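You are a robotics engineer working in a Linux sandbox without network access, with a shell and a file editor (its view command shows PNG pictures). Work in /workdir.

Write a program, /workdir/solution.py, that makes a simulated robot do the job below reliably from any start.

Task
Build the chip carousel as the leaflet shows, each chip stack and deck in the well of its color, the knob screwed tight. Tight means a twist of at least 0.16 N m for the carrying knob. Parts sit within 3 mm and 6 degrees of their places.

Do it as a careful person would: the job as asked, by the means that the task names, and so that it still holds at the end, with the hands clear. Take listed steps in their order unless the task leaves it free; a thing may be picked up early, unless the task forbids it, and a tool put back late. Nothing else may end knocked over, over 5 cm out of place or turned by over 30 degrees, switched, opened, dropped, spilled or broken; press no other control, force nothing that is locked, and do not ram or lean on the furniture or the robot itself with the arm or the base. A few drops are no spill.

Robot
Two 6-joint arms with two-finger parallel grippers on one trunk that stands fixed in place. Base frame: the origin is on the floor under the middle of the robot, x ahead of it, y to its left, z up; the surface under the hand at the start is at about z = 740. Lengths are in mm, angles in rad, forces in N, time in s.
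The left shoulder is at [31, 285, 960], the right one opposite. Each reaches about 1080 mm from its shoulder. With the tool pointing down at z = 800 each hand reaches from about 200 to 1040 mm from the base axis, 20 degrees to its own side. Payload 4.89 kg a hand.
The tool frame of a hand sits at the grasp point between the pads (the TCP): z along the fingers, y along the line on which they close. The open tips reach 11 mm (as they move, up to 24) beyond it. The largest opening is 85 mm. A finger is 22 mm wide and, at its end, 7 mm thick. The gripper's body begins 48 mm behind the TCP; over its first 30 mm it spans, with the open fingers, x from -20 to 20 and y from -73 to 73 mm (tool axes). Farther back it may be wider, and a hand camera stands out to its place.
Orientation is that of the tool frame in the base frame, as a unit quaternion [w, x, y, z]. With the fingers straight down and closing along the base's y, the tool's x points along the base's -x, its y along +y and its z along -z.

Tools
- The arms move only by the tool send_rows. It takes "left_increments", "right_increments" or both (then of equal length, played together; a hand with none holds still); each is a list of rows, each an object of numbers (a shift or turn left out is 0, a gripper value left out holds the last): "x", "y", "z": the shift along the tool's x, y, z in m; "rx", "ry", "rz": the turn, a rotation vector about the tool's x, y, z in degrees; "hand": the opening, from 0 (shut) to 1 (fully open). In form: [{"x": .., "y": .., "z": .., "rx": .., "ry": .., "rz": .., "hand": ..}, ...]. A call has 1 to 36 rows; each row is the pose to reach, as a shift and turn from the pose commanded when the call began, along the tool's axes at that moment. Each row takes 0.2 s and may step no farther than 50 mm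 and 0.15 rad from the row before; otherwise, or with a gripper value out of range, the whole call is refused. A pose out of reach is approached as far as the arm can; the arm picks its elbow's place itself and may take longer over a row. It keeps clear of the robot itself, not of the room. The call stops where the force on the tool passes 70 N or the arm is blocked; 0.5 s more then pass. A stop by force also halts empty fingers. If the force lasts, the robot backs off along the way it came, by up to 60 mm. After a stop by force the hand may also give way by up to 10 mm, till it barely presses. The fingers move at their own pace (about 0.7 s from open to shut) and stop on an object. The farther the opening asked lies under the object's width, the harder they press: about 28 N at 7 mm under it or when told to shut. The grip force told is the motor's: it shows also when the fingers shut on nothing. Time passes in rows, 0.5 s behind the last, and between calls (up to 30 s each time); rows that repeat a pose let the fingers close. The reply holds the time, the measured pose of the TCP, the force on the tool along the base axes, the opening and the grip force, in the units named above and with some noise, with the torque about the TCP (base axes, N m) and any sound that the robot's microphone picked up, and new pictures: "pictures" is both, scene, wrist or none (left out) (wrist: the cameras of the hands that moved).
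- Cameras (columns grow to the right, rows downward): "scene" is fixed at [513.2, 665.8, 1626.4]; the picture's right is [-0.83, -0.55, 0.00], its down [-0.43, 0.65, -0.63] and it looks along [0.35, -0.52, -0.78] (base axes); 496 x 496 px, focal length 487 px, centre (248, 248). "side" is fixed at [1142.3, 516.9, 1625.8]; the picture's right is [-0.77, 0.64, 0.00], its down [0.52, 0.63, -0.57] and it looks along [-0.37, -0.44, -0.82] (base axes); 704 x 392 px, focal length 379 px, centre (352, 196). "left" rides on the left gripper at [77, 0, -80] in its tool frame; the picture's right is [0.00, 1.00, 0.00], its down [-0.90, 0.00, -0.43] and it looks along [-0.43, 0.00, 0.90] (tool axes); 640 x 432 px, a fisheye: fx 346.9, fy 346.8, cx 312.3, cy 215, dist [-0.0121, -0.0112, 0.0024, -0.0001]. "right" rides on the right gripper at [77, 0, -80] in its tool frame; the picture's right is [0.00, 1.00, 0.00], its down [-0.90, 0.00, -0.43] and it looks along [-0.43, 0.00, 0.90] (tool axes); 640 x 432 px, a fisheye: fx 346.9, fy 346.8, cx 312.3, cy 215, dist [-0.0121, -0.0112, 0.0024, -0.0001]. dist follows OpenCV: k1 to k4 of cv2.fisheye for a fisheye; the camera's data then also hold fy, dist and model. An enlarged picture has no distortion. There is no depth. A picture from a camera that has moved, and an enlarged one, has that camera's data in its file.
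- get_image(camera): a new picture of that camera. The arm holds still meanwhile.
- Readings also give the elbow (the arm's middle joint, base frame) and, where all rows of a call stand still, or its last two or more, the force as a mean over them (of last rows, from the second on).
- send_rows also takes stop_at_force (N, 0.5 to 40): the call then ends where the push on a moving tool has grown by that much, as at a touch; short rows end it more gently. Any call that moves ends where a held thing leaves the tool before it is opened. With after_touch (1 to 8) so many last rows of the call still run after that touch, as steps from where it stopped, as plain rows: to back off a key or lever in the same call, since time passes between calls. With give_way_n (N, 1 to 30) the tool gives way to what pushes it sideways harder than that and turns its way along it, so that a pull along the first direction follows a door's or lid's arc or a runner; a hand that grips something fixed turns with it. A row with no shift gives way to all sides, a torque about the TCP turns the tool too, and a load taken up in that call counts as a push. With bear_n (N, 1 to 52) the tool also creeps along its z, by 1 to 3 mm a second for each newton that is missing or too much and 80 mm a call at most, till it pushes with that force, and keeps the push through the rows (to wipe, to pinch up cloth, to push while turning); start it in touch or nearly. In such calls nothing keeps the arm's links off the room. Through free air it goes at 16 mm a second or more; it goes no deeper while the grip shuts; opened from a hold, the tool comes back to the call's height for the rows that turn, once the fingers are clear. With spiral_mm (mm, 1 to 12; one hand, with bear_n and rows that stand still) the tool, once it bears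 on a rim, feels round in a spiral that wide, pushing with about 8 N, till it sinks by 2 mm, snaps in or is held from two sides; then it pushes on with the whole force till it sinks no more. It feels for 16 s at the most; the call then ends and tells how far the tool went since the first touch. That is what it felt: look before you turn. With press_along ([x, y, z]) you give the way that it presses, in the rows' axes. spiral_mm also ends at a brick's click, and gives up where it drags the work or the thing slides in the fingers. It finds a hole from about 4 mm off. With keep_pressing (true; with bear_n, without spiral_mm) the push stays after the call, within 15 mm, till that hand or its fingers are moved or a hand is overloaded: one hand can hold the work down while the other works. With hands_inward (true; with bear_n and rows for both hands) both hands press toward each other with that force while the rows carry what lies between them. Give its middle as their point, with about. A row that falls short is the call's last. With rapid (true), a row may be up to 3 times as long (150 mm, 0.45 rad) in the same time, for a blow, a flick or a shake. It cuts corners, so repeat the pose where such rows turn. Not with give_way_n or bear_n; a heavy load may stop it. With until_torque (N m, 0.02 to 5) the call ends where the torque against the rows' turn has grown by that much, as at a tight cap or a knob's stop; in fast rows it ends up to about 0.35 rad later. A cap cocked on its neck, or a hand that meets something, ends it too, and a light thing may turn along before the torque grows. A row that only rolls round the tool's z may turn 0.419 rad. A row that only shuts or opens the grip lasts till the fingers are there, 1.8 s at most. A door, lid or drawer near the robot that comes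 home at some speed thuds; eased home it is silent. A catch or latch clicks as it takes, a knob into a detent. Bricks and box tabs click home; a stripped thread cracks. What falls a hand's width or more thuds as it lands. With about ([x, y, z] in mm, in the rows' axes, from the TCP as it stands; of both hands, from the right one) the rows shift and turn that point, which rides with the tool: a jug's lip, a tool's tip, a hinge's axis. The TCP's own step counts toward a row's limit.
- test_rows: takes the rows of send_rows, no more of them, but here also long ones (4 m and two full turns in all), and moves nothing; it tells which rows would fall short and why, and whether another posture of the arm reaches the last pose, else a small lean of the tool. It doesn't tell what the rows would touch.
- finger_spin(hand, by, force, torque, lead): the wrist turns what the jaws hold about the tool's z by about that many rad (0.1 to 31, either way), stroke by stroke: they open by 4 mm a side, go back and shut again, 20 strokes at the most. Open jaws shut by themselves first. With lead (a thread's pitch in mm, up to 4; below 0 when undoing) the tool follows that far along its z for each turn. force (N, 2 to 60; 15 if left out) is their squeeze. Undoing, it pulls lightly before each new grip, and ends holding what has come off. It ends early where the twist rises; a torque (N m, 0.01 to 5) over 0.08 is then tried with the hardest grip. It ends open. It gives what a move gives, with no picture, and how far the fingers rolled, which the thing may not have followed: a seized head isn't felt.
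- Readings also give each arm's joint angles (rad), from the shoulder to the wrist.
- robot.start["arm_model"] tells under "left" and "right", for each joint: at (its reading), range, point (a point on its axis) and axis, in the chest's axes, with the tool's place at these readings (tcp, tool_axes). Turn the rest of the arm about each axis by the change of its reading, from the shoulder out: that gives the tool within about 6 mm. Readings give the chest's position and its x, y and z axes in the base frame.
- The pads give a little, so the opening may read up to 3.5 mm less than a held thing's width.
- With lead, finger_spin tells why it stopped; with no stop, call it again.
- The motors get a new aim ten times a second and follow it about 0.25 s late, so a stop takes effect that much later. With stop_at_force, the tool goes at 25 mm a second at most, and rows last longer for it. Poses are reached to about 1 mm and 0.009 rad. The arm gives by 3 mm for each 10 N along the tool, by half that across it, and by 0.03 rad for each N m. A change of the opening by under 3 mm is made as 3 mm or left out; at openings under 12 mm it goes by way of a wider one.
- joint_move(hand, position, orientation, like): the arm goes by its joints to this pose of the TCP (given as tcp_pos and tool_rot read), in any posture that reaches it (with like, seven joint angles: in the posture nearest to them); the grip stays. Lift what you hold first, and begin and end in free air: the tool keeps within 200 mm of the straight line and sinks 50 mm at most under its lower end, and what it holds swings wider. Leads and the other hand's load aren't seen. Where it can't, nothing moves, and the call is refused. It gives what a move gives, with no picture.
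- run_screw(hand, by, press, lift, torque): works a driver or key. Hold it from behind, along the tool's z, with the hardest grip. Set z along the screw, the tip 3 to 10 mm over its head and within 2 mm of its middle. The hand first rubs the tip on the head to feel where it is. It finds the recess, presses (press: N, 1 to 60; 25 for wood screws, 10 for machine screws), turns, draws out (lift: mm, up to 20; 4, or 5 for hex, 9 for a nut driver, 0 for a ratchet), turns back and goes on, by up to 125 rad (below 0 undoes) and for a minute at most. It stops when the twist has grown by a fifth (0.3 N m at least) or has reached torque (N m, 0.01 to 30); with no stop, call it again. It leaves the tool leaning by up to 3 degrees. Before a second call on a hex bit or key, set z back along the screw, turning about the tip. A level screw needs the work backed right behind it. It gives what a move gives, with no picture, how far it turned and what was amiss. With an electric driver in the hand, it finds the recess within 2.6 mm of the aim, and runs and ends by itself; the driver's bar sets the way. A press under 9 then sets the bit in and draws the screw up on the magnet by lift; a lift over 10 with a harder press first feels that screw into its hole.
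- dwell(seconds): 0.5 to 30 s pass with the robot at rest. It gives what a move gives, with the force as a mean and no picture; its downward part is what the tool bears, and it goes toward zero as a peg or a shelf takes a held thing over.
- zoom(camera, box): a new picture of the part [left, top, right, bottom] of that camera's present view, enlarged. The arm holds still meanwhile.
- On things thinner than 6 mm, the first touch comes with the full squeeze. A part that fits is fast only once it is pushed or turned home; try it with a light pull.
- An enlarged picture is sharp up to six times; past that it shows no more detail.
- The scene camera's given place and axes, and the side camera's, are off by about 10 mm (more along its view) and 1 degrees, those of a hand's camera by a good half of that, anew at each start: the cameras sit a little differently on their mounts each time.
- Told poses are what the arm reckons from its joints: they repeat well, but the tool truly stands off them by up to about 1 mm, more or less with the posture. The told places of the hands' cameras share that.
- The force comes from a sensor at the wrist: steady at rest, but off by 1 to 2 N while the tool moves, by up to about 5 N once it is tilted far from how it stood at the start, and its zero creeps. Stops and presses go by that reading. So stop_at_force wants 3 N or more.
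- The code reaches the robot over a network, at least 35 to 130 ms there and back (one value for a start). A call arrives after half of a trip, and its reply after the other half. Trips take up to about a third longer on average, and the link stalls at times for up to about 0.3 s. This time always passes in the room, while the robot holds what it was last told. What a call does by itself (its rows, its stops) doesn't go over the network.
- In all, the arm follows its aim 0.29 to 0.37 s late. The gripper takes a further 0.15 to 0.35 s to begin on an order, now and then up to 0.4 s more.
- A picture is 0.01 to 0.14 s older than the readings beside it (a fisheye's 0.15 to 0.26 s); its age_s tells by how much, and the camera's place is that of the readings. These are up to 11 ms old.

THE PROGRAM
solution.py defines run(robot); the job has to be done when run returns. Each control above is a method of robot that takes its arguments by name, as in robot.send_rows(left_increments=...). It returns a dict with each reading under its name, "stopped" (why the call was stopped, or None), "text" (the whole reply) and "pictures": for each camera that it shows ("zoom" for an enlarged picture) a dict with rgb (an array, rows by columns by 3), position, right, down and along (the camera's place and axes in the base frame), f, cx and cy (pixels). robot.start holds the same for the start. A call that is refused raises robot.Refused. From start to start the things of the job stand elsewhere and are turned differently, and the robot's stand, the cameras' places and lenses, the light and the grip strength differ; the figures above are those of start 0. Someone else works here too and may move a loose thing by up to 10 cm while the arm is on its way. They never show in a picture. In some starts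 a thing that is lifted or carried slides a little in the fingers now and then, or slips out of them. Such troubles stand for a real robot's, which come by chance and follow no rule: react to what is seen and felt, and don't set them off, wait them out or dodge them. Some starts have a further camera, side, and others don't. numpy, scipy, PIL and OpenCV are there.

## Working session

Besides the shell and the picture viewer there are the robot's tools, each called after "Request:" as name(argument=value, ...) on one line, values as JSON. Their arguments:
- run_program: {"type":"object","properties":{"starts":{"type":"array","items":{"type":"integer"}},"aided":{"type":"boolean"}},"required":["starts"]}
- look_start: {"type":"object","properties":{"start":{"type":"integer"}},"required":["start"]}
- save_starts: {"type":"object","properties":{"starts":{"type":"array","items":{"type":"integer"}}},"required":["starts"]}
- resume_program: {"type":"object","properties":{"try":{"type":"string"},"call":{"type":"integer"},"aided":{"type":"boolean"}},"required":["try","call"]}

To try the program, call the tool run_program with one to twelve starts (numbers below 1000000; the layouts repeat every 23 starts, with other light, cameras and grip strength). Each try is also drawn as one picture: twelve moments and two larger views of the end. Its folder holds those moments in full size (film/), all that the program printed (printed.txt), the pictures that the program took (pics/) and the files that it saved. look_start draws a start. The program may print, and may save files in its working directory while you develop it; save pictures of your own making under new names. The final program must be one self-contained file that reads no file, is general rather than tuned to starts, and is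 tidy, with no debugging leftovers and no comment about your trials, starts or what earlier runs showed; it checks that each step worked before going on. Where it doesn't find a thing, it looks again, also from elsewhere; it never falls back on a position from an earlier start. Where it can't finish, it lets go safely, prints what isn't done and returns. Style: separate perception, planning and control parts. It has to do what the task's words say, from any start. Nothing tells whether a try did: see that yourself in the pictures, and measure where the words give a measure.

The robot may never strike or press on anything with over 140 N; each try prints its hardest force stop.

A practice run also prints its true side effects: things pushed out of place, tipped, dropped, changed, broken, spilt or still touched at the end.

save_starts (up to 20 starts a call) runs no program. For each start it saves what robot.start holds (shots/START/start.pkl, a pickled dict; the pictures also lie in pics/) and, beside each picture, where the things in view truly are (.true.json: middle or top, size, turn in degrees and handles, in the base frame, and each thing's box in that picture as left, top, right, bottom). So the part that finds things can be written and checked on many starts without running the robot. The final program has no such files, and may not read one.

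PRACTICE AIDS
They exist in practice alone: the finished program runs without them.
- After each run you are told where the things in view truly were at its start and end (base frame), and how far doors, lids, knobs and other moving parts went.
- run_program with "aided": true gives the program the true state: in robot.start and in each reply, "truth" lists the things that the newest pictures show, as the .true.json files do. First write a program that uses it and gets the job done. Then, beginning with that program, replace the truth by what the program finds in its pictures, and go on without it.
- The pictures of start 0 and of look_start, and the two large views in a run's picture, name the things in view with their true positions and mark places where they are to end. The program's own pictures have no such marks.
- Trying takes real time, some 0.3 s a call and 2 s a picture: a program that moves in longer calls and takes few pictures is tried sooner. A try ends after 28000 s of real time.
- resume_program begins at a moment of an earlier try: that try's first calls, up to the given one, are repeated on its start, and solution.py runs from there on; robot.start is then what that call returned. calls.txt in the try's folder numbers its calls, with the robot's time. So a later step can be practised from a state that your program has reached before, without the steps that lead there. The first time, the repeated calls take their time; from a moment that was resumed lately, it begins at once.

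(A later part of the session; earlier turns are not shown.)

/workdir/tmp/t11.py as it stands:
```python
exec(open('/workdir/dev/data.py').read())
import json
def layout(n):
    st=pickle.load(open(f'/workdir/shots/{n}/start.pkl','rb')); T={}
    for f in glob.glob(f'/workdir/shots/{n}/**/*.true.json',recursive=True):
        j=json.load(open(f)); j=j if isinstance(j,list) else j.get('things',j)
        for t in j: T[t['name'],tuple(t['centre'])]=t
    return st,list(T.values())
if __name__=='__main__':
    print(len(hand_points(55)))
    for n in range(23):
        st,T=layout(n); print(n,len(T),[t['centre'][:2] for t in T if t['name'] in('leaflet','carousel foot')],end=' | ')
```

```bash
cd /workdir; cat src/d1_kinematics.py src/d2_plan.py
```

```text
# ======================================================================================================
# Planning
# ======================================================================================================

class Arm:
    """One arm's kinematics in its elbow-up posture; the link lengths come from the robot's own model."""

    JOINTS = [0, 1, 3, 4, 5, 6]
    LEAST_BEND = 0.16

    def __init__(self, side, start):
        model = start["arm_model"][side]
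        point, axis = np.array(model["point"]), np.array(model["axis"])
        self.side, self.sign = side, -np.sign(axis[0][2])
        self.base = point[0] + start["chest position"]
        across = axis[1]

        def length(a, b):
            return np.linalg.norm((a - b) - across * np.dot(a - b, across))

        self.upper, self.fore = length(point[3], point[1]), length(point[4], point[3])
        self.wrist = abs(np.dot(point[6] - point[5], axis[5]))
        self.offset = abs(np.dot(point[5] - point[0], across))
        self.hand = np.dot(model["tcp"] - point[5], model["tool_axes"][2])
        self.low, self.high = np.array(model["range"])[self.JOINTS].T + [[0.04], [-0.04]]
        self.low[2], self.low[4] = self.LEAST_BEND, 0.35
        self.high[4] = np.pi - 0.35

    def solve(self, tools):
        """Joint angles for tool poses, and whether each pose is within reach and range."""
        x, z = tools[..., :3, 0], tools[..., :3, 2]
        centre = tools[..., :3, 3] - self.hand * z - self.base
        flat = np.maximum(np.hypot(centre[..., 0], centre[..., 1]), self.offset)
        heading = np.arctan2(centre[..., 1], centre[..., 0]) + self.sign * np.arcsin(self.offset / flat)
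        ahead = np.stack([np.cos(heading), np.sin(heading), 0 * heading], axis=-1)
        across = np.cross(UP, ahead)
        link = unit(np.cross(z, across))
        out, up = dot(centre - self.wrist * link, ahead), (centre - self.wrist * link)[..., 2]
        cosine = (out ** 2 + up ** 2 - self.upper ** 2 - self.fore ** 2) / (2 * self.upper * self.fore)
        elbow = np.arccos(np.clip(cosine, -1, 1))
        shoulder = np.arctan2(out, up) - np.arctan2(self.fore * np.sin(elbow), self.upper + self.fore * np.cos(elbow))
        pitch = np.arctan2(-link[..., 2], dot(link, ahead))
        joints = np.stack([-self.sign * heading, shoulder, elbow, shoulder + elbow - pitch,
                           np.pi / 2 + self.sign * np.arcsin(np.clip(dot(z, across), -1, 1)),
                           self.sign * np.arctan2(dot(x, np.cross(z, link)), -dot(x, link))], axis=-1)
        return joints, ((joints >= self.low) & (joints <= self.high)).all(axis=-1)

    def forward(self, joints):
        """Tool poses for joint angles, and points along the arm from the elbow to the wrist's centre."""
        q = [joints[..., i, None] for i in range(6)]
        ahead = np.concatenate([np.cos(q[0]), -self.sign * np.sin(q[0]), 0 * q[0]], axis=-1)
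        across = np.cross(UP, ahead)
        elbow = self.base + self.upper * (np.sin(q[1]) * ahead + np.cos(q[1]) * UP)
        wrist = elbow + self.fore * (np.sin(q[1] + q[2]) * ahead + np.cos(q[1] + q[2]) * UP)
        link = np.cos(q[1] + q[2] - q[3]) * ahead - np.sin(q[1] + q[2] - q[3]) * UP
        knee = wrist - self.sign * self.offset * across
        centre = knee + self.wrist * link
        z = np.sin(q[4]) * np.cross(across, link) - self.sign * np.cos(q[4]) * across
        x = self.sign * np.sin(q[5]) * np.cross(z, link) - np.cos(q[5]) * link
        tools = pose(np.stack([x, np.cross(z, x), z], axis=-1), centre + self.hand * z)
        points = [elbow + (wrist - elbow) * t for t in (0, 0.25, 0.5, 0.75, 1)]
        return tools, np.stack(points + [(wrist + knee) / 2, knee, (knee + centre) / 2, centre], axis=-2)


AMPLE_ROOM = 30.0
SIDES = {"left": 1, "right": -1}
PARKED = {side: pose(yawed(0.3 * sign) @ TOOL_DOWN, [450, 500 * sign, 1080]) for side, sign in SIDES.items()}
TILTS = np.radians([0] + [s * t for t in (10, 20, 30, 35, 40, 45, 50, 55, 60, 65) for s in (-1, 1)])


def least_gap(points, radii, solids):
    """For each row of points with radii, the least distance from the solids, up to AMPLE_ROOM."""
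    gaps = np.full(len(points), AMPLE_ROOM)
    low, high = (points - radii[:, None]).min(axis=1), (points + radii[:, None]).max(axis=1)
    for solid in solids:
        rows = np.flatnonzero(((low < solid.bounds[1] + gaps[:, None]) & (high > solid.bounds[0] - gaps[:, None])).all(axis=1))
        row, column = np.nonzero(points[rows, :, 2] - radii < solid.bounds[1][2] + AMPLE_ROOM)
        np.minimum.at(gaps, rows[row], solid.distance(points[rows[row], column]) - radii[column])
    return gaps


def tilt_of(tools):
    return np.arccos(np.clip(-tools[..., 2, 2], -1, 1))


def strain(joints):
    """A cost that grows as a posture nears full stretch, a flat wrist or the end of the hand's roll."""
    return (4 * np.maximum(0.7 - joints[..., 2], 0) ** 2 + 0.3 * (joints[..., 4] - np.pi / 2) ** 2
            + 0.03 * joints[..., 5] ** 2 + 2 * np.maximum(np.abs(joints[..., 5]) - 2.5, 0) ** 2)


class Reach:
    """Where an arm can go among solids, with its fingers so far open and a load given as points in the tool frame."""

    LINK_RADII = np.array([65.0] * 5 + [60.0] * 4)

    def __init__(self, arm, solids, opening, load=np.zeros((0, 3))):
        self.arm, self.solids = arm, solids
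        self.body = np.vstack([hand_points(round(opening)), np.c_[load, np.zeros(len(load))]])

    def room(self, joints):
        """For each posture, the least distance from the solids and that from the table."""
        tools, links = self.arm.forward(joints)
        points = np.concatenate([carry(tools, self.body[:, :3]), links], axis=1)
        radii = np.r_[self.body[:, 3], self.LINK_RADII]
        return least_gap(points, radii, self.solids), (points[..., 2] - radii).min(axis=1) - TABLE_Z

    def room_above(self, tools, rise):
        """The least room from the solids on the way straight up from each pose; below 0 where that is barred."""
        room = np.full(len(tools), AMPLE_ROOM)
        for share in (0.0, 1.0, 0.5, 0.25, 0.75):
            joints, is_reached = self.arm.solve(shifted(tools, np.multiply.outer(share * rise, UP)))
            room[~is_reached] = -1
            rows = np.flatnonzero(room > 0)
            gaps, heights = self.room(joints[rows])
            room[rows] = np.where(heights > 0.5, np.minimum(room[rows], gaps), -1)
        return room

    def between(self, stops):
        """Postures on straight lines in joint space through the stops, in steps that one row may take."""
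        path = []
        for a, b in zip(stops, stops[1:]):
            tools = self.arm.forward(np.linspace(a, b, 21))[0]
            steps = inverse(tools[:-1]) @ tools[1:]
            size = max(np.linalg.norm(steps[:, :3, 3], axis=1).max() / 36,
                       np.linalg.norm(turn_vector(steps[:, :3, :3]), axis=1).max() / 0.12)
            path += list(np.linspace(a, b, int(20 * size) + 2)[1:])

    def route(self, start, goal):
        """Tool poses that lead clear of everything from the start to the goal, by a low way if there is one."""
        ends, is_reached = self.arm.solve(np.array([start, goal]))
        if not is_reached[1]:
            return None
        room_at_ends = np.minimum(*self.room(ends))
        lowest = min(start[2, 3], goal[2, 3])
        for (margin, gain), pull, rise in itertools.product(((20.0, 0.15), (9.0, 0.02)), (0.0, 0.15, 0.4, 0.7),
                                                            (None, 25, 60, 100, 150, 210, 280, 350)):
            vias = np.array([start, goal])
            vias[:, 2, 3] = np.maximum(vias[:, 2, 3], lowest + (rise or 0))
            vias[:, :2, 3] += pull * (self.arm.base[:2] + [420, 0] - vias[:, :2, 3])
            joints, is_reached = self.arm.solve(vias)
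            if rise is None or is_reached.all():
                path = self.between([ends[0], *([] if rise is None else joints), ends[1]])
                probes = np.vstack([path, (np.vstack([ends[:1], path[:-1]]) + path) / 2])
                away = np.linalg.norm(self.arm.forward(probes)[0][:, None, :3, 3] - [start[:3, 3], goal[:3, 3]], axis=-1)
                wanted = np.minimum((room_at_ends - 1.0 + gain * away).min(axis=1), margin)
                if (np.minimum(*self.room(probes)) >= wanted).all():
                    return self.arm.forward(path)[0]
        return None


def arm_solids(arm, tool):
    """Boxes round an arm that stands still."""
    links = arm.forward(arm.solve(tool)[0])[1]
    return [box(point - 75, point + 75) for point in links] + [box([-70, -80, -200], [100, 80, 25]).moved(tool)]


def survey_poses(side, turns):
    """Tool poses from which a hand sees its half of the table; they differ with the number of earlier surveys."""
    inner, outer = {"left": (150, 450), "right": (0, -250)}[side]
    heading, shift = [(0.0, 0), (0.45, -70), (-0.45, 70)][turns % 3]
    return [pose(yawed(heading) @ turn(-tilt * Y_AXIS) @ TOOL_DOWN, [x, y + shift, 1070])
            for x, y, tilt in ((560, inner, 0), (790, inner, 0.2), (790, outer, 0.2), (560, outer, 0))]


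def camera_poses(target, distances, leans, headings):
    """Tool poses whose camera looks at the target; lean is the angle of its line of sight from straight down."""
    distance, lean, heading = grid(distances, leans, headings).T
    pitch = math.acos(CAMERA_MOUNT[2, 2]) - 0.12 - lean
    tools = pose(yawed(heading) @ turn(np.outer(pitch, Y_AXIS)) @ TOOL_DOWN)
    sight = (yawed(heading) @ turn(np.outer(-lean, Y_AXIS)))[:, :, 2]
    return shifted(tools, target + distance[:, None] * sight - tools[:, :3, :3] @ CAMERA_MOUNT[:3, 3]), distance, lean


def sidelong_poses(now, target):
    """Tool poses round a point that lean as the present one does, for a look past a load."""
    offsets = grid(np.arange(-330, 331, 55), np.arange(-330, 331, 55), [0, 60]) + [*target[:2], now[2, 3]]
    return pose((yawed(np.array([-0.8, 0.0, 0.8])) @ now[:3, :3])[:, None], offsets).reshape(-1, 4, 4)


def share_in_sight(tool, points, solids):
    """The share of the points that a hand's camera would show."""
    camera = tool @ CAMERA_MOUNT
    local = carry(inverse(camera), points)
    is_seen = (np.abs(np.arctan2(local[:, :2], local[:, 2:])) < [0.8, 0.55]).all(axis=1)
    for solid in solids:
        is_seen &= ~solid.hides(camera[:3, 3], points)
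    return is_seen.mean()


def viewpoint(reach, now, tools, costs, points, blockers, riding, avoid=()):
    """Of the tool poses, a clear one near the present that shows the points well; riding solids move with the tool.
    Returns it with its cost, or None."""
    joints, is_reached = reach.arm.solve(tools)
    costs = costs + strain(joints) + 0.25 * np.linalg.norm(joints - reach.arm.solve(now)[0], axis=1)
    for tool in avoid:
        costs += 2.0 * (np.linalg.norm(tools[:, :3, 3] - tool[:3, 3], axis=1) < 170)
    rows = np.flatnonzero(is_reached)
    rows = rows[np.minimum(*reach.room(joints[rows])) > 22]
    best = None
    for row in rows[np.argsort(costs[rows])]:
        if best and costs[row] > best[1]:
            break
        hidden = 1 - share_in_sight(tools[row], points, blockers + [s.moved(tools[row]) for s in riding])
        if hidden < 0.8 and (not best or costs[row] + 4 * hidden < best[1]):
            best = tools[row], costs[row] + 4 * hidden
    return best


def orbit(reach, target):
    """Clear tool poses that show a point as differently as the arm allows: from all sides, from near and far, in
    the picture's left and in its right."""
    tools = camera_poses(target, [250.0, 400.0], [0.25, 0.55, 0.8], np.arange(-np.pi, np.pi, 0.4))[0]
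    tools = (tools[:, None] @ pose(place=np.outer([-140, 140], Y_AXIS))).reshape(-1, 4, 4)
    joints, is_reached = reach.arm.solve(tools)
    is_fit = is_reached & (strain(joints) < 1.0) & (np.minimum(*reach.room(joints)) > 25) & (tools[:, 2, 3] > TABLE_Z + 150)
    tools, joints = tools[is_fit], joints[is_fit]
    if len(tools) < 20:
        return []
    traits = np.c_[(tools[:, :3, :3] * [1, 1, 2]).reshape(-1, 9), carry(inverse(tools), [target])[:, 0] / 120]
    chosen = [int(joints[:, 5].argmin())]
    while len(chosen) < 10:
        chosen.append(int(np.linalg.norm(traits[:, None] - traits[chosen], axis=2).min(axis=1).argmax()))
    return list(tools[sorted(chosen, key=lambda i: joints[i, 5])])


def grasps(shape, frame):
    """Tool poses that hold a resting part, tilted about the closing axis; with each, its grip and a cost."""
    tools, grips, costs = [], [], []
    for rank, grip in enumerate(shape.grips):
        if grip.axis is None and abs(frame[2, 2]) > 0.95:
            axes = ring(24)
        else:
            axis = frame[:3, :3] @ (Y_AXIS if grip.axis is None else grip.axis)
            axes = np.outer([-1, 1], axis)[:2 * (abs(axis[2]) < 0.5)]
        point = carry(frame, [grip.point])[0]
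        overhang = np.linalg.norm((point - carry(frame, [shape.middle])[0])[:2])
        tips = np.vstack([grid([-11, 11], [-7 - width / 2, 7 + width / 2], [tip_reach(width)])
                          for width in (grip.width, open_for(grip.width))])
        floor = max(TABLE_Z + 1.5, frame[2, 3] + grip.floor if frame[2, 2] > 0.95 else 0)
        for axis in axes:
            down = unit(axis * axis[2] - UP)
            rotations = turn(np.outer(TILTS, axis)) @ np.stack([np.cross(axis, down), axis, down], axis=1)
            held = pose(rotations, point + rotations[:, :, 2] * (grip.depth - tip_reach(grip.width)))
            too_low = np.maximum(floor - carry(held, tips)[..., 2].min(axis=1), 0)
            tools += list(shifted(held, np.outer(too_low, down / down[2])))
            grips += [grip] * len(TILTS)
            costs += [0.05 * rank + overhang / 40 + 3 * axis[2] ** 2] * len(TILTS)
    return np.array(tools), grips, np.array(costs)


@dataclass
class Transfer:
    """One arm takes a part from the pose start, its tool at pick, and sets it to the pose end; the rises are
    those of the straight ways down to both."""
    side: str
    grip: Grip
    start: np.ndarray
    pick: np.ndarray
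    end: np.ndarray
    pick_rise: float
    end_rise: float
    cost: float
    is_final: bool = False


def open_for(width):
    """The opening in which the fingers pass by a part."""
    return min(width + 15.0, FULL_OPENING)


def fits_hand(shape, hold, width):
    """Whether a part so held is clear of the open hand, and of the links as the fingers shut."""
    points = carry(inverse(hold), hand_points(round(open_for(width)))[:, :3])
    return (least_gap(points[None], np.zeros(len(points)), shape.solids)[0] > 0.5
            and all(link.distance(carry(hold, shape.skin)).min() > 0 for link in inner_links(width)))


def transfers(arm, part, frame, ends, solids, entry, most_tilt, end_costs=0.0):
    """Ways in which an arm can move a part to one of the end poses, the best first, one for each end. On its way
    down to an end, the part's bottom starts above the height entry."""
    shape = part.shape
    picks, grips, costs = grasps(shape, frame)
    for setback in part.setbacks:
        is_alike = np.linalg.norm(picks[:, :3, :3] - setback.pick[:3, :3], axis=(1, 2)) < 0.4
        costs += 0.4 * (1 + is_alike) * [grip is setback.grip and arm.side == setback.side for grip in grips]
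    joints, is_reached = arm.solve(picks)
    widths = np.array([open_for(grip.width) for grip in grips])
    rises = np.maximum(shape.top(frame) + 55 - picks[:, 2, 3], 50)
    ends_rises = entry + 25 - shape.bottom(ends)
    starts = np.array([frame] * len(picks))
    if shape.is_round and abs(frame[2, 2]) > 0.95:  # it counts as turned with the hand, so that every grip can lay it down
        starts[:, :3, 0], starts[:, :3, 1] = np.cross(picks[:, :3, 1], frame[:3, 2]), picks[:, :3, 1]
    holds = inverse(starts) @ picks

    def room_cost(tools, rise, rows, wanted):
        room = np.zeros(len(tools))
        for width in np.unique(widths[rows]):
            alike = widths[rows] == width
            room[alike] = Reach(arm, solids, width).room_above(tools[alike], rise[alike])
        return np.where(room > 0.8, (1.2 * np.maximum(1 - room / wanted, 0)) ** 2, np.inf)

    places = ends[None] @ holds[:, None]
    rows = np.flatnonzero(is_reached & (tilt_of(places) < most_tilt + 0.01).any(axis=1))
    rows = rows[np.array([fits_hand(shape, inverse(holds[i]), grips[i].width) for i in rows], bool)]
    costs = costs[rows] + tilt_of(picks[rows]) ** 2 + strain(joints[rows]) + room_cost(picks[rows], rises[rows], rows, 14)
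    rows, costs = rows[costs < np.inf], costs[costs < np.inf]
    places = places[rows]
    joints, is_reached = arm.solve(places)
    totals = costs[:, None] + tilt_of(places) ** 2 + strain(joints) + end_costs
    totals[~is_reached | (tilt_of(places) > most_tilt + 0.01)] = np.inf
    row, end = np.unravel_index(np.argsort(totals, axis=None)[:np.isfinite(totals).sum()], totals.shape)
    firsts = np.sort(np.unique(np.round(places[row, end][:, :3].reshape(-1, 12) * 4), axis=0, return_index=True)[1])
    found = {}
    for start in range(0, min(len(firsts), 2400), 200):
        r, e = row[firsts[start:start + 200]], end[firsts[start:start + 200]]
        if found and totals[r[0], e[0]] > min(t.cost for t in found.values()):
            break
        for i, j, cost in zip(rows[r], e, totals[r, e] + room_cost(places[r, e], ends_rises[e], rows[r], 5 if entry > TABLE_Z + 100 else 14)):
            if cost < (found[j].cost if j in found else np.inf):
                found[j] = Transfer(arm.side, grips[i], starts[i], picks[i], ends[j], rises[i], ends_rises[j], cost)
    return sorted(found.values(), key=lambda transfer: transfer.cost)


def placement(reach, shape, hold, ends, entry, now, end_costs=0.0):
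    """Which of the end poses a hand with this hold on a part does best to take; None if it can take none."""
    tools = ends @ inverse(hold)
    room = reach.room_above(tools, entry + 15 - shape.bottom(ends))
    turning = np.linalg.norm(turn_vector(now[:3, :3].T @ tools[:, :3, :3]), axis=1)
    costs = strain(reach.arm.solve(tools)[0]) + tilt_of(tools) ** 2 + np.maximum(1 - room / 4, 0) ** 2 + turning + end_costs
    return int(np.where(room > 0, costs, np.inf).argmin()) if room.max() > 0 else None


def free_spots(outline, solids, radius, near):
    """Well spread spots inside an outline on the table with room for a part, each with a cost."""
    spots = grid(*(np.arange(low, high, 15.0) for low, high in zip(outline.min(axis=0), outline.max(axis=0))), [TABLE_Z + 3])
    spots = spots[[cv2.pointPolygonTest(outline, (float(x), float(y)), False) > 0 for x, y, _ in spots]]
    room = np.min([solid.distance(spots) for solid in solids], axis=0) - radius
    costs = np.where(room > 15, (np.maximum(90 - room, 0) / 60) ** 2 + np.linalg.norm(spots[:, :2] - near[:2], axis=1) / 800, np.inf)
    chosen, left = [], costs.copy()
    while len(chosen) < 14 and (not chosen or left.min() < np.inf):
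        chosen.append(left.argmin())
        left[np.linalg.norm(spots - spots[chosen[-1]], axis=1) < 70] = np.inf
    return spots[chosen] - 3 * UP, costs[chosen]


@dataclass
class Seat:
    """Where a part belongs on the carousel: its pose there, the turns about its axis that do as well, the height at
    which it meets the first guide on its way down, and how far the hand may lean as it sets it in."""
    frame: np.ndarray
    turns: int
    entry: float
    most_tilt: float

    def ends(self, carousel):
        return carousel @ self.frame @ pose(yawed(np.arange(self.turns) * 2 * np.pi / self.turns))


def seat_of(part):
    drum = FOOT_TOP + RACE_HEIGHT
    if part.shape is STACK:
        return Seat(pose(place=[*WELLS[part.colour], drum + WELL_FLOOR + 41.5]), 24, drum + WELL_RIM, 0.36)
    if part.shape is DECK:
        return Seat(pose(place=[*SLOTS[part.colour], drum + WELL_FLOOR + DECK_HALF[2]]), 2, drum + WELL_RIM, 0.4)
    height, most_tilt = {RACE: (FOOT_TOP, 1.15), DRUM: (drum, 0.4), COVER: (drum + TUBE_TOP, 0.8),
                         KNOB: (KNOB_SEAT, 0.0)}[part.shape]
    return Seat(pose(place=height * UP), 24, SPINDLE_TOP, most_tilt)


def equivalents(shape, frame):
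    """The poses that a resting part may as well be said to have, turned as its resting attitudes are. A round part
    that lies may also count as rolled, so that the hand leans round it; the plainest poses come first."""
    axis = frame[:3, 2]
    if shape.is_round and abs(axis[2]) < 0.95:
        across = unit(np.cross(UP, axis))
        level = pose(np.stack([np.cross(across, axis), across, axis], axis=1), frame[:3, 3])
        return [level @ pose(yawed(roll)) for roll in (0.0, -0.22, 0.22, -0.42, 0.42)]
    if shape is DECK:
        frames = [frame @ pose(np.diag(signs)) for signs in ((1, 1, 1), (1, -1, -1), (-1, 1, -1), (-1, -1, 1))]
        return [f for f in frames if (shape.rests[:, 2, :3] @ f[2, :3]).max() > 0.5][:1 if abs(axis[2]) > 0.9 else 2]
    return [frame]


class Planner:
    """Finds the next transfer on a part's way to its seat: straight there, or by way of the table."""

    STOP_COST, FAIR_COST = 0.8, 3.5

    def __init__(self, arms, outline):
        self.arms, self.outline = arms, outline
        self.parked = {arm.side: arm_solids(other, PARKED[other.side]) for arm, other in zip(arms, arms[::-1])}

    def options(self, part, frame, ends, solids, entry, most_tilt, end_costs, right_cost):
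        found = []
        for start in equivalents(part.shape, frame):
            if part.shape.is_round and any(transfer.cost < self.FAIR_COST for transfer in found):
                break
            found += [transfer for arm in self.arms if np.linalg.norm(frame[:2, 3] - arm.base[:2]) < 1170
                      for transfer in transfers(arm, part, start, ends, solids + self.parked[arm.side], entry, most_tilt,
                                                end_costs + right_cost * (arm.side == "right"))]
        return sorted(found, key=lambda transfer: transfer.cost)

    def to_seat(self, part, frame, carousel, solids):
        """The best transfer to the seat, if there is one. The left arm is preferred: it saves changing arms."""
        seat = seat_of(part)
        found = self.options(part, frame, seat.ends(carousel), solids, TABLE_Z + SPINDLE_TOP, seat.most_tilt, 0.0, 1.2)
        return [replace(transfer, is_final=True) for transfer in found[:1]]

    def table_ends(self, shape, rests, solids, near):
        """Poses on free spots of the table, each with a cost. A part is best laid with its top toward the robot."""
        radius = np.linalg.norm((carry(rests, shape.skin) - carry(rests, [shape.middle]))[..., :2], axis=-1).max()
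        spots, costs = free_spots(self.outline, solids, radius, near)
        attitudes = (pose(yawed(np.arange(24) * np.pi / 12))[:, None] @ rests).reshape(-1, 4, 4)
        ends = shifted(attitudes, spots[:, None]).reshape(-1, 4, 4)
        return ends, np.repeat(costs, len(attitudes)) + 0.8 * (ends[:, 0, 2] + 1 - ends[:, 2, 2])

    def to_table(self, part, frame, rests, solids, near):
        """Transfers to free spots, the best for each spot and attitude."""
        ends, costs = self.table_ends(part.shape, rests, solids, near)
        found = self.options(part, frame, ends, solids, TABLE_Z + 10, TILTS.max(), costs + self.STOP_COST, 0.2)
        return sorted({(*t.end[:2, 3].round(-1), t.end[2, 2].round()): t for t in found[::-1]}.values(), key=lambda t: t.cost)

    def aside(self, part, solids):
        """The best transfer to a free spot, or None."""
        return next(iter(self.to_table(part, part.frame, part.shape.rests, solids, part.middle)), None)

    def next_transfer(self, part, frame, carousel, solids, most_stops=2):
        """The first transfer of a cheap way to the seat, with the whole way's cost; None if there is no way."""
        ways = self.to_seat(part, frame, carousel, solids)
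        for stops in range(1, most_stops + 1):
            if ways and min(way.cost for way in ways) < 2.0 * stops:
                break
            for rest in part.shape.rests[:1] if stops == 1 else part.shape.rests[1:]:
                for first in self.to_table(part, frame, rest[None], solids, (frame + carousel)[:3, 3] / 2)[:4]:
                    if not ways or first.cost + 0.3 < min(way.cost for way in ways):
                        then = self.next_transfer(part, first.end, carousel, solids, stops - 1)
                        ways += [replace(first, cost=first.cost + then.cost)] if then else []
        return min(ways, key=lambda way: way.cost, default=None)
```

```bash
cd /workdir; cat src/e_control.py dev/trace.py dev/inject.py dev/summ.py
```

```text
# ======================================================================================================
# Control
# ======================================================================================================

class Trouble(Exception):
    """A step didn't work out; it may be tried again."""


class DeadEnd(Exception):
    """There is no way to go on."""


def straight(start, goal, step):
    """Poses on the straight line to the goal, at most a step apart."""
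    distance, angle = gap_between(start, goal)
    count = math.ceil(max(distance / step, angle / 0.08, 1))
    shares = np.arange(1, count + 1) / count
    return pose(start[:3, :3] @ turn(np.outer(shares, turn_vector(start[:3, :3].T @ goal[:3, :3]))),
                start[:3, 3] + np.outer(shares, goal[:3, 3] - start[:3, 3]))


class Hand:
    """One arm with its gripper and its camera. While it holds a part, hold is that part's pose in the tool frame."""

    MOST_ROWS, TOUCH, SQUEEZE = 36, 4.0, 9.0

    def __init__(self, robot, side, readings):
        self.robot, self.side, self.readings = robot, side, readings
        self.arm, self.mount = Arm(side, robot.start), Mount()
        self.part = self.hold = self.width = None

    def call(self, name, **arguments):
        reply = getattr(self.robot, name)(**arguments)
        self.readings.update(reply)
        return reply

    def reading(self, name):
        return np.array(self.readings[f"{self.side}_{name}"], float)

    @property
    def tool(self):
        w, *xyz = self.reading("tool_rot")
        return pose(Rotation.from_quat([*xyz, w]).as_matrix(), self.reading("tcp_pos"))

    @property
    def opening(self):
        return float(np.clip(self.reading("gripper_width"), 0, FULL_OPENING))

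    def over(self, end, height):
        """The tool's pose with the held part straight over an end pose, its bottom at a height."""
        return shifted(end @ inverse(self.hold), (height - self.part.shape.bottom(end)) * UP)

    def send(self, rows, **options):
        """Run rows; returns why they were stopped, or None."""
        stopped = self.call("send_rows", **{f"{self.side}_increments": rows}, **options)["stopped"]
        if self.part:
            self.part.frame = self.tool @ self.hold
        if self.part and self.opening < self.width - self.SQUEEZE / 2:
            self.part.lose()
            self.part = None
            raise Trouble("it slipped out of the fingers")
        return stopped

    def follow(self, tools, **options):
        """Move through the poses and come to rest; returns why the move was stopped, or None."""
        tools = np.concatenate([tools, tools[-1:], tools[-1:]])
        for batch in np.array_split(tools, math.ceil(len(tools) / self.MOST_ROWS)):
            steps = inverse(self.tool) @ batch
            values = np.c_[steps[:, :3, 3] / 1000, np.degrees(turn_vector(steps[:, :3, :3]))]
            stopped = self.send([dict(zip(("x", "y", "z", "rx", "ry", "rz"), row)) for row in values.tolist()], **options)
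            if stopped:
                return stopped
        return None

    def move(self, tools):
        """Move through free air."""
        stopped = self.follow(tools)
        if stopped or gap_between(self.tool, tools[-1])[0] > 8:
            raise Trouble(f"the {self.side} arm fell short of its goal ({stopped})")

    def glide(self, goal, step=20.0):
        self.move(straight(self.tool, goal, step))

    def feel_to(self, goal, step):
        """Move in a straight line, no farther than to a touch; returns whether there was one."""
        return bool(self.follow(straight(self.tool, goal, step), stop_at_force=self.TOUCH))

    def feel_for_hole(self):
        """Bear down and feel round in a spiral till the held part sinks."""
        self.send([{}] * 3, bear_n=8, spiral_mm=5, press_along=(-self.tool[2, :3]).tolist())

    def open_to(self, opening):
        self.part = None
        for _ in range(2):
            if abs(self.opening - opening) > 2.5:
                self.send([{"hand": min(opening / FULL_OPENING, 1.0)}])

    def grip(self, part, width):
        """Shut the fingers on a part, which they centre between them."""
        for _ in range(2):
            self.send([{"hand": (width - self.SQUEEZE) / FULL_OPENING}])
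        if not -4.0 < self.opening - width < 2.5:
            shut = self.opening
            self.open_to(open_for(max(width, shut)))
            part.lose()
            raise Trouble(f"the fingers shut to {shut:.0f} mm instead of {width:.0f} mm")
        self.part, self.width, self.hold = part, self.opening, inverse(self.tool) @ part.frame
        self.hold[1, 3] -= carry(self.hold, [part.shape.middle])[0, 1]

    def screw(self, pitch, torque):
        """Screw the held part down till it takes the torque. The fingers end open."""
        part, self.part = self.part, None
        for _ in range(6):
            stopped = self.call("finger_spin", hand=self.side, by=31, torque=torque, lead=pitch)["stopped"]
            if "rose to the torque" in (stopped or ""):
                return
            if self.opening < self.width - self.SQUEEZE / 2:
                part.lose()
                raise Trouble("it fell off the thread")
        raise DeadEnd(f"the {part.name} doesn't get tight")

    def picture(self):
        picture = self.call("get_image", camera=self.side)["pictures"][self.side]
        return View(picture, self.reading("tcp_pos"), self.opening, self.mount)

    def close_up(self, points):
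        """An enlarged picture of the points, or of as many as the camera has in view."""
        lens = View(self.robot.start["pictures"][self.side], np.zeros(3), self.opening, self.mount)
        pixels = np.clip(lens.pixels_of(carry(inverse(self.tool @ self.mount.frame), points)), 0, lens.size)
        half = np.clip(np.ptp(pixels, axis=0).max() * 0.55 + 12, 50, lens.size.min() / 2)
        middle = np.clip((pixels.min(axis=0) + pixels.max(axis=0)) / 2, half, lens.size - half)
        reply = self.call("zoom", camera=self.side, box=[int(edge) for edge in (*(middle - half), *(middle + half))])
        return View(reply["pictures"]["zoom"], self.reading("tcp_pos"), self.opening, self.mount)


# ---- dev trace (not part of the final program)
import time as _time, pickle as _pickle, sys as _sys, traceback as _tb
np.set_printoptions(precision=1, suppress=True, linewidth=200)
_log = open('trace.txt', 'w'); _S = dict(n=0, pic=0, truth=[], job=None)
def _p(*a): print(*a, file=_log, flush=True)
_NAMES = {id(v): k for k, v in dict(FOOT=FOOT, RACE=RACE, DRUM=DRUM, DECK=DECK, STACK=STACK, COVER=COVER, KNOB=KNOB, LEAF=LEAFLET).items()}
_call = Hand.call
def _traced_call(self, name, **k):
    try: r = _call(self, name, **k)
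    except Exception as e:
        _p('REFUSED', name, e); raise
    _S['n'] += 1
    if 'truth' in r and r.get('pictures'): _S['truth'] = r['truth']
    if name not in ('zoom', 'get_image'):
        rows = k.get(self.side + '_increments', [])
        o = {a: b for a, b in k.items() if 'increments' not in a}
        _p(f"  {_S['n']} t{r.get('time')} {self.side[0]} {name[:6]} n{len(rows)} {o or ''} at{self.tool[:3,3]} w{self.opening:.1f} F{self.reading('wrist_force')} T{self.reading('wrist_torque')*100}", (r['stopped'] or '').replace('the force on the tool changed by as much as was asked', 'TOUCH').split('; the commanded')[0])
        if name != 'send_rows' or 'spiral_mm' in k or 'until_torque' in k or 'sound' in r['text'] or 'heard' in r['text']:
            _p('    TEXT', ' | '.join(l for l in r['text'].split('\n') if not l.startswith(('left_', 'right_', 'chest', 'time'))))
    return r
Hand.call = _traced_call
_TN = dict(FOOT='carousel foot', RACE='ball race', DRUM='chip drum', DECK='card deck', STACK='chip stack', COVER='deck cover', KNOB='carrying knob')
def _logged(fn, who):
    def w(view, shape, guess, *a):
        t0 = _time.process_time(); f, s, c = fn(view, shape, guess, *a)
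        _note(who + ':' + _sys._getframe(1).f_code.co_name, [view], shape, view.tool @ guess if who == 'held' else guess, next((x for x in a if isinstance(x, list)), []), f, s, c)
        return f, s, c
    return w
fit_resting, fit_held, fit_seated = _logged(fit_resting, 'rest'), _logged(fit_held, 'held'), _logged(fit_seated, 'seat')
_gone = is_gone
def is_gone(view, part, blockers):
    if np.linalg.norm(part.middle - view.eye) > 400 or unit(view.eye - part.middle)[2] < .45 or view.shows(part.outline, blockers).mean() < 0.8: return False
    fake = shifted(part.frame, [30, 40, 0])
    f, s, c = fit_pose([view], part.shape, on_table(part.shape, part.frame, 3.0), blockers)
    _p(f'  GLANCE {part.name.replace(" ", "_")} {s:.2f} {c} {np.linalg.norm(part.middle - view.eye):.0f} fake {fit_pose([view], part.shape, on_table(part.shape, fake, 3.0), blockers)[1]:.2f}')
    r = _gone(view, part, blockers)
    if r: _note('gone', [view], part.shape, part.frame, blockers, f, s, c)
    return r
_identify = identify
def identify(maps, part, solids, *a):
    f = _identify(maps, part, solids, *a)
    if _sys._getframe(1).f_code.co_name == 'find_on_table':
        _p('  IDENTIFY', part.name, len(maps), None if f is None else (f[:3, 3], f[:3, 2]))
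        _note('find', [maps[-1].view], part.shape, pose() if f is None else f, solids, pose() if f is None else f, 0, 0)
    return f
def _note(who, views, shape, guess, blockers, f, s, c):
    v = views[0]; name = _NAMES.get(id(shape), 'ASM'); _S['pic'] += 1
    mid = carry(f, [shape.middle])[0]; d = mid - carry(guess, [shape.middle])[0]
    tr = ''
    cand = [t for t in _S['truth'] or [] if t['name'] == _TN.get(name, 'carousel foot')]
    if cand:
        t = min(cand, key=lambda t: np.linalg.norm(t['centre'] - mid)); tr = f"ERR{mid - t['centre']} tilt{t.get('tilt')}/{np.degrees(np.arccos(np.clip(f[2,2],-1,1))):.1f}"
    _p(f"  FIT#{_S['pic']} {who} {name} s{s:.2f} c{c} at{mid} d{d} r{np.degrees(turn_vector(f[:3,:3] @ guess[:3,:3].T))} {tr}")
    im = np.ascontiguousarray((255 * (v.rgb[:, :, ::-1] / 255.) ** .7).astype(np.uint8))
    sc = EdgeScan(v, shape, f, 1.5, blockers)
    if len(sc.points):
        sc.match(.4); ok = (np.abs(sc.found) < .7 + .35 / sc.mm) & (sc.weight > .3)
        for u, o in zip(sc.pixels, ok):
            if np.abs(u).max() < 5000: cv2.circle(im, (int(round(u[0] * 16)), int(round(u[1] * 16))), 22, (0, 255, 0) if o else (0, 0, 255), -1, cv2.LINE_AA, 4)
    cv2.putText(im, f"#{_S['pic']} {name} {s:.2f}", (5, 25), 0, .8, (0, 255, 255), 2)
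    cv2.imwrite(f"fit{_S['pic']:03d}.jpg", im)
    _S.setdefault('fits', []).append(dict(n=_S['pic'], who=who, name=name, jpg=cv2.imencode('.jpg', v.rgb, [1, 96])[1], tool=v.tool, mount=v.mount.frame, opening=v.opening, focus=v.focus, centre=v.centre, bend=v.bend,
        guess=guess, frame=f, support=s, members=[(_NAMES[id(m)], at) for m, at in getattr(shape, 'members', [])], blockers=[(b.frame, b.half, b.is_round) for b in blockers], truth=_S['truth']))
def _wrap(cls, name, show=None):
    fn = getattr(cls, name)
    def w(self, *a, **k):
        t0 = _time.process_time()
        quiet = name == 'next_transfer' and _sys._getframe(1).f_code.co_name == 'next_transfer'
        if not quiet: _p(name.upper(), *[getattr(x, 'name', getattr(x, 'side', '')) for x in a])
        try: r = fn(self, *a, **k)
        except Trouble as e:
            _p('!!', name, e); raise
        if show and not quiet: _p('   ->', show(self, r), f'{_time.process_time() - t0:.1f}s')
        return r
    setattr(cls, name, w)
for _n in ('pick', 'set_down', 'set_in', 'install', 'inspect', 'find', 'back_off', 'screw'): _wrap(Job, _n)
_wrap(Job, 'calibrate', lambda j, r: (r, [np.r_[(inverse(CAMERA_MOUNT) @ h.mount.frame)[:3, 3], 1000 * turn_vector((inverse(CAMERA_MOUNT) @ h.mount.frame)[:3, :3])] for h in j.hands.values()]))
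_wrap(Job, 'take_stock', lambda j, r: ' '.join(f'{p.name}{p.middle}{p.frame[2,2]:.0f}' for p in j.scene.parts if p.frame is not None))
_wrap(Planner, 'next_transfer', lambda j, t: t and f'{t.side} final={t.is_final} cost{t.cost:.1f} w{t.grip.width} g{t.grip.point} tilt{np.degrees(tilt_of(t.pick)):.0f}/{np.degrees(tilt_of(t.end @ inverse(t.start) @ t.pick)):.0f} to{t.end[:3,3]}')
_run = run
def run(robot):
    try: _run(robot)
    except Exception:
        print(_tb.format_exc()[-900:])
    _pickle.dump(_S.get('fits', []), open('fits.pkl', 'wb'))
    print('calls', _S['n'], 'cpu', round(_time.process_time()))


# ---- dev fault injection (not part of the final program)
_F = dict(rng=None, armed=None, done=set(), shift=None)
_RATE = {'RACE': .4, 'DRUM': .3, 'DECK': .35, 'STACK': .2, 'COVER': .5, 'KNOB': .6}
_grip, _follow, _line_up = Hand.grip, Hand.follow, Job.line_up
def _rng(hand):
    if _F['rng'] is None: _F['rng'] = np.random.default_rng(int(abs(hand.robot.start['left_tcp_pos'][0] * 1000 + hand.robot.start['pictures']['left']['f'] * 1e4)) + _SEED)
    return _F['rng']
def _grip2(self, part, width):
    _grip(self, part, width); r = _rng(self); _F['armed'] = None
    if part.name not in _F['done'] and r.random() < _RATE[_NAMES[id(part.shape)]]:
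        _F['done'].add(part.name); _F['armed'] = [int(r.random() < .6), int(r.integers(3, 8))]
def _follow2(self, tools, **o):
    a = _F['armed']
    if a and self.part and not o:
        if a[0] > 0: a[0] -= 1
        else:
            _F['armed'] = None; batch = tools[:a[1]]; steps = inverse(self.tool) @ batch
            rows = [dict(zip(("x", "y", "z", "rx", "ry", "rz"), row)) for row in np.c_[steps[:, :3, 3] / 1000, np.degrees(turn_vector(steps[:, :3, :3]))].tolist()]
            for row in rows[-3:]: row['hand'] = min((self.width + 10) / 85, 1)
            part = self.part; self.send(rows); self.part = None; part.lose()
            print(f'INJECT {part.name} after {len(rows)} rows at {part.last_at}'); _p('INJECT', part.name, part.last_at)
            raise Trouble('dropped')
    return _follow(self, tools, **o)
def _line_up2(self, hand, end):
    r = _rng(hand)
    if _F['shift'] is None: _F['shift'] = int(r.integers(1, 11))
    if len(self.scene.loose) == _F['shift']:
        _F['shift'] = -1; d = yawed(r.random() * 6.3)[:, 0] * r.uniform(30, 95)
        self.scene.carousel.frame = shifted(self.scene.carousel.frame, d) @ pose(yawed(r.uniform(-.4, .4))); end = shifted(end, d)
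        print('INJECT carousel', d, hand.part.name); _p('INJECT carousel', d)
    return _line_up(self, hand, end)
Hand.grip, Hand.follow, Job.line_up = _grip2, _follow2, _line_up2
import sys,re,glob,numpy as np,collections
run=sys.argv[1]; D=collections.defaultdict(list); G=collections.defaultdict(list)
for f in sorted(glob.glob(f'/workdir/runs/{run}_start*/trace.txt')):
    for l in open(f):
        m=re.search(r'FIT#(\d+) ([\w:]+) (\w+) s([\d.]+) c(\d+)(?:.*ERR\[(.*?)\])?',l)
        if m: D[m[2],m[3]].append([float(m[4]),float(m[5]),*(map(float,m[6].split()) if m[6] else [0,0,0]),int(re.search(r'start(\d+)',f)[1]),int(m[1])])
        m=re.search(r'GLANCE (\w+) ([\d.]+) (\d+) (\d+) fake ([\d.]+)',l)
        if m: G[m[1]].append([float(m[2]),float(m[5])])
for k,v in sorted(D.items()):
    v=np.array(v); v=v[v[:,1]>0]
    if not len(v): continue
    e=np.hypot(v[:,2],v[:,3]); w=v[np.argsort(v[:,0])[:3]]
    print(*k,len(v),'sup',np.percentile(v[:,0],[10,50]).round(2),'worst',' '.join(f'{x[0]:.2f}@{x[5]:.0f}#{x[6]:.0f}' for x in w),'cnt',v[:,1].min(),*(('exy',np.percentile(e,[50,90,100]).round(1),'ez',np.percentile(v[:,4],[0,50,100]).round(1)) if e.any() else ()))
if len(sys.argv)>2:
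  for k,v in sorted(G.items()):
    v=np.array(v); print('glance',k,len(v),np.percentile(v[:,0],[0,2,10,50]).round(2),'fake',np.percentile(v[:,1],[50,90,98,100]).round(2))
```

```bash
cd /workdir; cat tmp/t12.py; cat dev/base.py dev/ed.py; ls shots | head -40; ls runs/018_start24
```

```text
__name__='x'; exec(open('/workdir/tmp/t11.py').read())
LF={int(r[-2:])%23:[t for t in pickle.load(open(r+'/log.pkl','rb'))['truth'] if t['name']=='leaflet'] for r in RUNS}
rng=np.random.default_rng(int(os.environ.get('SEED',0)))
for n in map(int,sys.argv[1:]):
    st,T=layout(n); t0=time.time(); arms=[Arm(h,st) for h in('left','right')]
    cols=['white','red','blue','green','yellow','black']; dc=['red','blue']; P=[]; rng.shuffle(cols); rng.shuffle(dc)
    for t in T:
        if t['name']=='leaflet': continue
        sh=SH[t['name']]; p=Part(t['name'].split()[1][:4],sh,cols.pop() if sh is STACK else dc.pop() if sh is DECK else None); p.frame=tframe(t)
        if sh is STACK and rng.random()<.5: p.frame=p.frame@pose(OVERTURNED)
        P.append(p)
    foot=[p for p in P if p.shape is FOOT][0]; P.remove(foot)
    lt=[t for t in T if t['name']=='leaflet'] or LF.get(n) or [dict(yaw=-90,centre=[max(foot.frame[0,3]+335,max(p.frame[0,3] for p in P if abs(p.frame[1,3]-foot.frame[1,3])<250)+135),foot.frame[1,3]])]
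    leaf=Part('l',LEAFLET); leaf.frame=leafframe(lt[0])
    outline=cv2.convexHull(np.float32([p.frame[:2,3] for p in P+[foot]]))[:,0]
    pl=Planner(arms,outline); members=[(FOOT,pose())]; car=foot; out=[]; worst=0
    for p in sorted(P,key=lambda p:([RACE,DRUM,DECK,STACK,COVER,KNOB].index(p.shape),np.linalg.norm(p.middle-foot.middle))):
        s=p.name[:2]+':'
        for k in range(4):
            solids=[x for q in P+[car,leaf] if q is not p for x in q.solids]; t1=time.time()
            tr=pl.next_transfer(p,p.frame,car.frame,solids); worst=max(worst,time.time()-t1)
            if tr is None: s+='FAIL'+str(p.frame[:2,3]); break
            arm=arms[tr.side=='right']; hold=inverse(tr.pick)@tr.start; place=tr.end@inverse(hold)
            rt=Reach(arm,solids,tr.grip.width,carry(hold,p.shape.skin[::3])).route(shifted(tr.pick,tr.pick_rise*UP),shifted(place,tr.end_rise*UP))
            s+=f'{tr.side[0].upper()}{np.degrees(tilt_of(tr.pick)):.0f}/{np.degrees(tilt_of(place)):.0f}'+('' if rt is not None else 'NOROUTE')+('>' if not tr.is_final else '')
            p.frame=tr.end
            if tr.is_final: break
        P.remove(p)
        if p.shape is DRUM and tr: car.frame=shifted(p.frame,-28*UP)
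        members.append((p.shape,seat_of(p).frame)); car.shape=Assembly(members); out.append(s)
    print(n,f'{time.time()-t0:.0f}s/{worst:.0f}',' '.join(out),flush=True)
import math, pickle
import numpy as np, cv2
from scipy.spatial.transform import Rotation
np.set_printoptions(precision=3,suppress=True,linewidth=200)
UP=np.array([0.,0,1])
def rot(v): return Rotation.from_rotvec(v).as_matrix()
def rv(R): return Rotation.from_matrix(R).as_rotvec()
def pose(R,p):
    T=np.eye(4); T[:3,:3]=R; T[:3,3]=p; return T
DOWN=np.diag([-1.,1,-1])
def down(yaw=0,tilt=0,roll=0):
    "yaw about z; tilt>0 points the fingers away from the camera side"
    return rot([0,0,yaw])@rot([0,-tilt,0])@DOWN@rot([0,0,roll])
class Bot:
    def __init__(s,robot): s.r=robot; s.last=robot.start; s.n=0; s.log=[]
    def T(s,h):
        q=s.last[h+'_tool_rot']; return pose(Rotation.from_quat([*q[1:],q[0]]).as_matrix(),s.last[h+'_tcp_pos'])
    def call(s,name,show=False,**k):
        r=getattr(s.r,name)(**k)
        if 'left_tcp_pos' in r or 'right_tcp_pos' in r: s.last={**s.last,**r}
        if show: print(name,{a:b for a,b in k.items() if 'incre' not in a},'\n',r['text'])
        return r
    def rows(s,h,Ts,hand=None,show=False,**k):
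        T0=s.T(h); out=[]
        for T in Ts:
            D=np.linalg.inv(T0)@T; v=np.degrees(rv(D[:3,:3])); t=D[:3,3]/1000
            d=dict(x=t[0],y=t[1],z=t[2],rx=v[0],ry=v[1],rz=v[2]); d={a:float(b) for a,b in d.items()}
            if hand is not None: d['hand']=hand
            out.append(d)
        return s.call('send_rows',show=show,**{h+'_increments':out},**k)
    def go(s,h,T,step=45,astep=.14,**k):
        while True:
            T0=s.T(h); v=rv(T0[:3,:3].T@T[:3,:3]); d=T[:3,3]-T0[:3,3]
            n=max(1,math.ceil(max(np.linalg.norm(d)/step,np.linalg.norm(v)/astep)))
            Ts=[pose(T0[:3,:3]@rot(v*i/n),T0[:3,3]+d*i/n) for i in range(1,n+1)]
            r=s.rows(h,Ts[:36],**k)
            if n<=36 or r['stopped']: return r
    def grip(s,h,w,**k): return s.call('send_rows',**{h+'_increments':[{'hand':w/85}]},**k)
    def keep(s,name,p):
        s.log.append((name,p,{h:s.T(h) for h in('left','right')})); cv2.imwrite(name+'.png',p['rgb'][:,:,::-1])
    def pic(s,c,name):
        r=s.call('get_image',camera=c); p=r['pictures'][c]; s.keep(name,p); return p
    def zoom(s,c,box,name):
        r=s.call('zoom',camera=c,box=[int(b) for b in box]); p=r['pictures']['zoom']; s.keep(name,p); return p
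    def dump(s): pickle.dump(s.log,open('log.pkl','wb'))
def cam_pose(p): return pose(np.array([p['right'],p['down'],p['along']]).T,p['position'])
def project(p,X,C=None):
    C=cam_pose(p) if C is None else C
    Y=(np.asarray(X,float)-C[:3,3])@C[:3,:3]
    if p.get('model')=='fisheye':
        r=np.hypot(Y[...,0],Y[...,1])+1e-9; th=np.arctan2(r,Y[...,2]); k=p['dist']; t2=th*th
        d=th*(1+t2*(k[0]+t2*(k[1]+t2*(k[2]+t2*k[3]))))/r
    else: d=1/Y[...,2]
    return np.stack([p['cx']+p['f']*d*Y[...,0],p['cy']+p.get('fy',p['f'])*d*Y[...,1]],-1)
CAM=pose(np.array([[0,1,0],[-.9028,0,-.43],[-.43,0,.9028]]).T,[77,0,-80])
def look_pose(X,dist,yaw,lean):
    "camera axis through X, leaning by lean from the vertical"
    R=down(yaw,lean-math.asin(.43)); C=R@CAM[:3,:3]
    return pose(R,np.array(X)-dist*C[:,2]-R@CAM[:3,3])
def _path(f): return '/workdir/'+f if '/' in f else f'/workdir/src/{f}.py'
def sub(f,a,b):
    f=_path(f); s=open(f).read(); assert s.count(a)==1,(f,a,s.count(a)); open(f,'w').write(s.replace(a,b))
def between(f,a,b,new):
    """replace from the start of a up to (not including) b"""
    f=_path(f); s=open(f).read(); assert s.count(a)==1,(f,a,s.count(a)); i=s.index(a); j=len(s) if b is None else s.index(b,i+1); open(f,'w').write(s[:i]+new+s[j:])
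0
1
10
11
12
13
14
15
16
17
18
19
2
20
21
22
3
4
5
6
7
8
9
calls.txt
film.png
fit001.jpg
fit002.jpg
fit003.jpg
fit004.jpg
fit005.jpg
fit006.jpg
fit007.jpg
fit008.jpg
fit009.jpg
fit010.jpg
fit011.jpg
fit012.jpg
fit013.jpg
fit014.jpg
fit015.jpg
fit016.jpg
fit017.jpg
fit018.jpg
fit019.jpg
fit020.jpg
fit021.jpg
fit022.jpg
fit023.jpg
fit024.jpg
fit025.jpg
fit026.jpg
fit027.jpg
fit028.jpg
fit029.jpg
fit030.jpg
fit031.jpg
fit032.jpg
fit033.jpg
fit034.jpg
fit035.jpg
fit036.jpg
fit037.jpg
fit038.jpg
fit039.jpg
fit040.jpg
fit041.jpg
fit042.jpg
fit043.jpg
fit044.jpg
fit045.jpg
fit046.jpg
fit047.jpg
fit048.jpg
fit049.jpg
fit050.jpg
fit051.jpg
fit052.jpg
fit053.jpg
fit054.jpg
fit055.jpg
fit056.jpg
fit057.jpg
fit058.jpg
fit059.jpg
fit060.jpg
fit061.jpg
fit062.jpg
fit063.jpg
fit064.jpg
fit065.jpg
fit066.jpg
fit067.jpg
fit068.jpg
fit069.jpg
fit070.jpg
fit071.jpg
fit072.jpg
fit073.jpg
fit074.jpg
fit075.jpg
fit076.jpg
fit077.jpg
fit078.jpg
fit079.jpg
fit080.jpg
fit081.jpg
fit082.jpg
fit083.jpg
fit084.jpg
fit085.jpg
fit086.jpg
fit087.jpg
fit088.jpg
fit089.jpg
fit090.jpg
fit091.jpg
fit092.jpg
fit093.jpg
fit094.jpg
fit095.jpg
fit096.jpg
fit097.jpg
fit098.jpg
fit099.jpg
fit100.jpg
fit101.jpg
fit102.jpg
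fit103.jpg
fit104.jpg
fit105.jpg
fit106.jpg
fit107.jpg
fit108.jpg
fit109.jpg
fit110.jpg
fit111.jpg
fit112.jpg
fit113.jpg
fit114.jpg
fit115.jpg
fit116.jpg
fit117.jpg
fit118.jpg
fit119.jpg
fit120.jpg
fit121.jpg
fit122.jpg
fit123.jpg
fit124.jpg
fit125.jpg
fit126.jpg
fit127.jpg
fit128.jpg
fit129.jpg
fit130.jpg
fit131.jpg
fit132.jpg
fit133.jpg
fit134.jpg
fit135.jpg
fit136.jpg
fit137.jpg
fit138.jpg
fit139.jpg
fit140.jpg
fit141.jpg
fit142.jpg
fit143.jpg
fit144.jpg
fit145.jpg
fit146.jpg
fit147.jpg
fit148.jpg
fit149.jpg
fit150.jpg
fit151.jpg
fit152.jpg
fit153.jpg
fit154.jpg
fit155.jpg
fit156.jpg
fit157.jpg
fit158.jpg
fit159.jpg
fit160.jpg
fit161.jpg
fit162.jpg
fit163.jpg
fit164.jpg
fit165.jpg
fit166.jpg
fit167.jpg
fit168.jpg
fit169.jpg
fit170.jpg
fit171.jpg
fit172.jpg
fit173.jpg
fit174.jpg
fit175.jpg
fit176.jpg
fit177.jpg
fit178.jpg
fit179.jpg
fit180.jpg
fit181.jpg
fit182.jpg
fit183.jpg
fit184.jpg
fit185.jpg
fit186.jpg
fit187.jpg
fit188.jpg
fit189.jpg
fit190.jpg
fit191.jpg
fit192.jpg
fit193.jpg
fit194.jpg
fit195.jpg
fit196.jpg
fit197.jpg
fit198.jpg
fit199.jpg
fit200.jpg
fit201.jpg
fit202.jpg
fit203.jpg
fit204.jpg
fit205.jpg
fit206.jpg
fit207.jpg
fit208.jpg
fit209.jpg
fit210.jpg
fit211.jpg
fit212.jpg
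fit213.jpg
fit214.jpg
fit215.jpg
fit216.jpg
fit217.jpg
fit218.jpg
fit219.jpg
fit220.jpg
fit221.jpg
fit222.jpg
fit223.jpg
fit224.jpg
fit225.jpg
fit226.jpg
fit227.jpg
fit228.jpg
fit229.jpg
fit230.jpg
fit231.jpg
fit232.jpg
fit233.jpg
fit234.jpg
fit235.jpg
fit236.jpg
fit237.jpg
fit238.jpg
fit239.jpg
fit240.jpg
fit241.jpg
fit242.jpg
fit243.jpg
fit244.jpg
fit245.jpg
fit246.jpg
fit247.jpg
fit248.jpg
fit249.jpg
fit250.jpg
fit251.jpg
fits.pkl
printed.txt
solution.py
trace.txt
```

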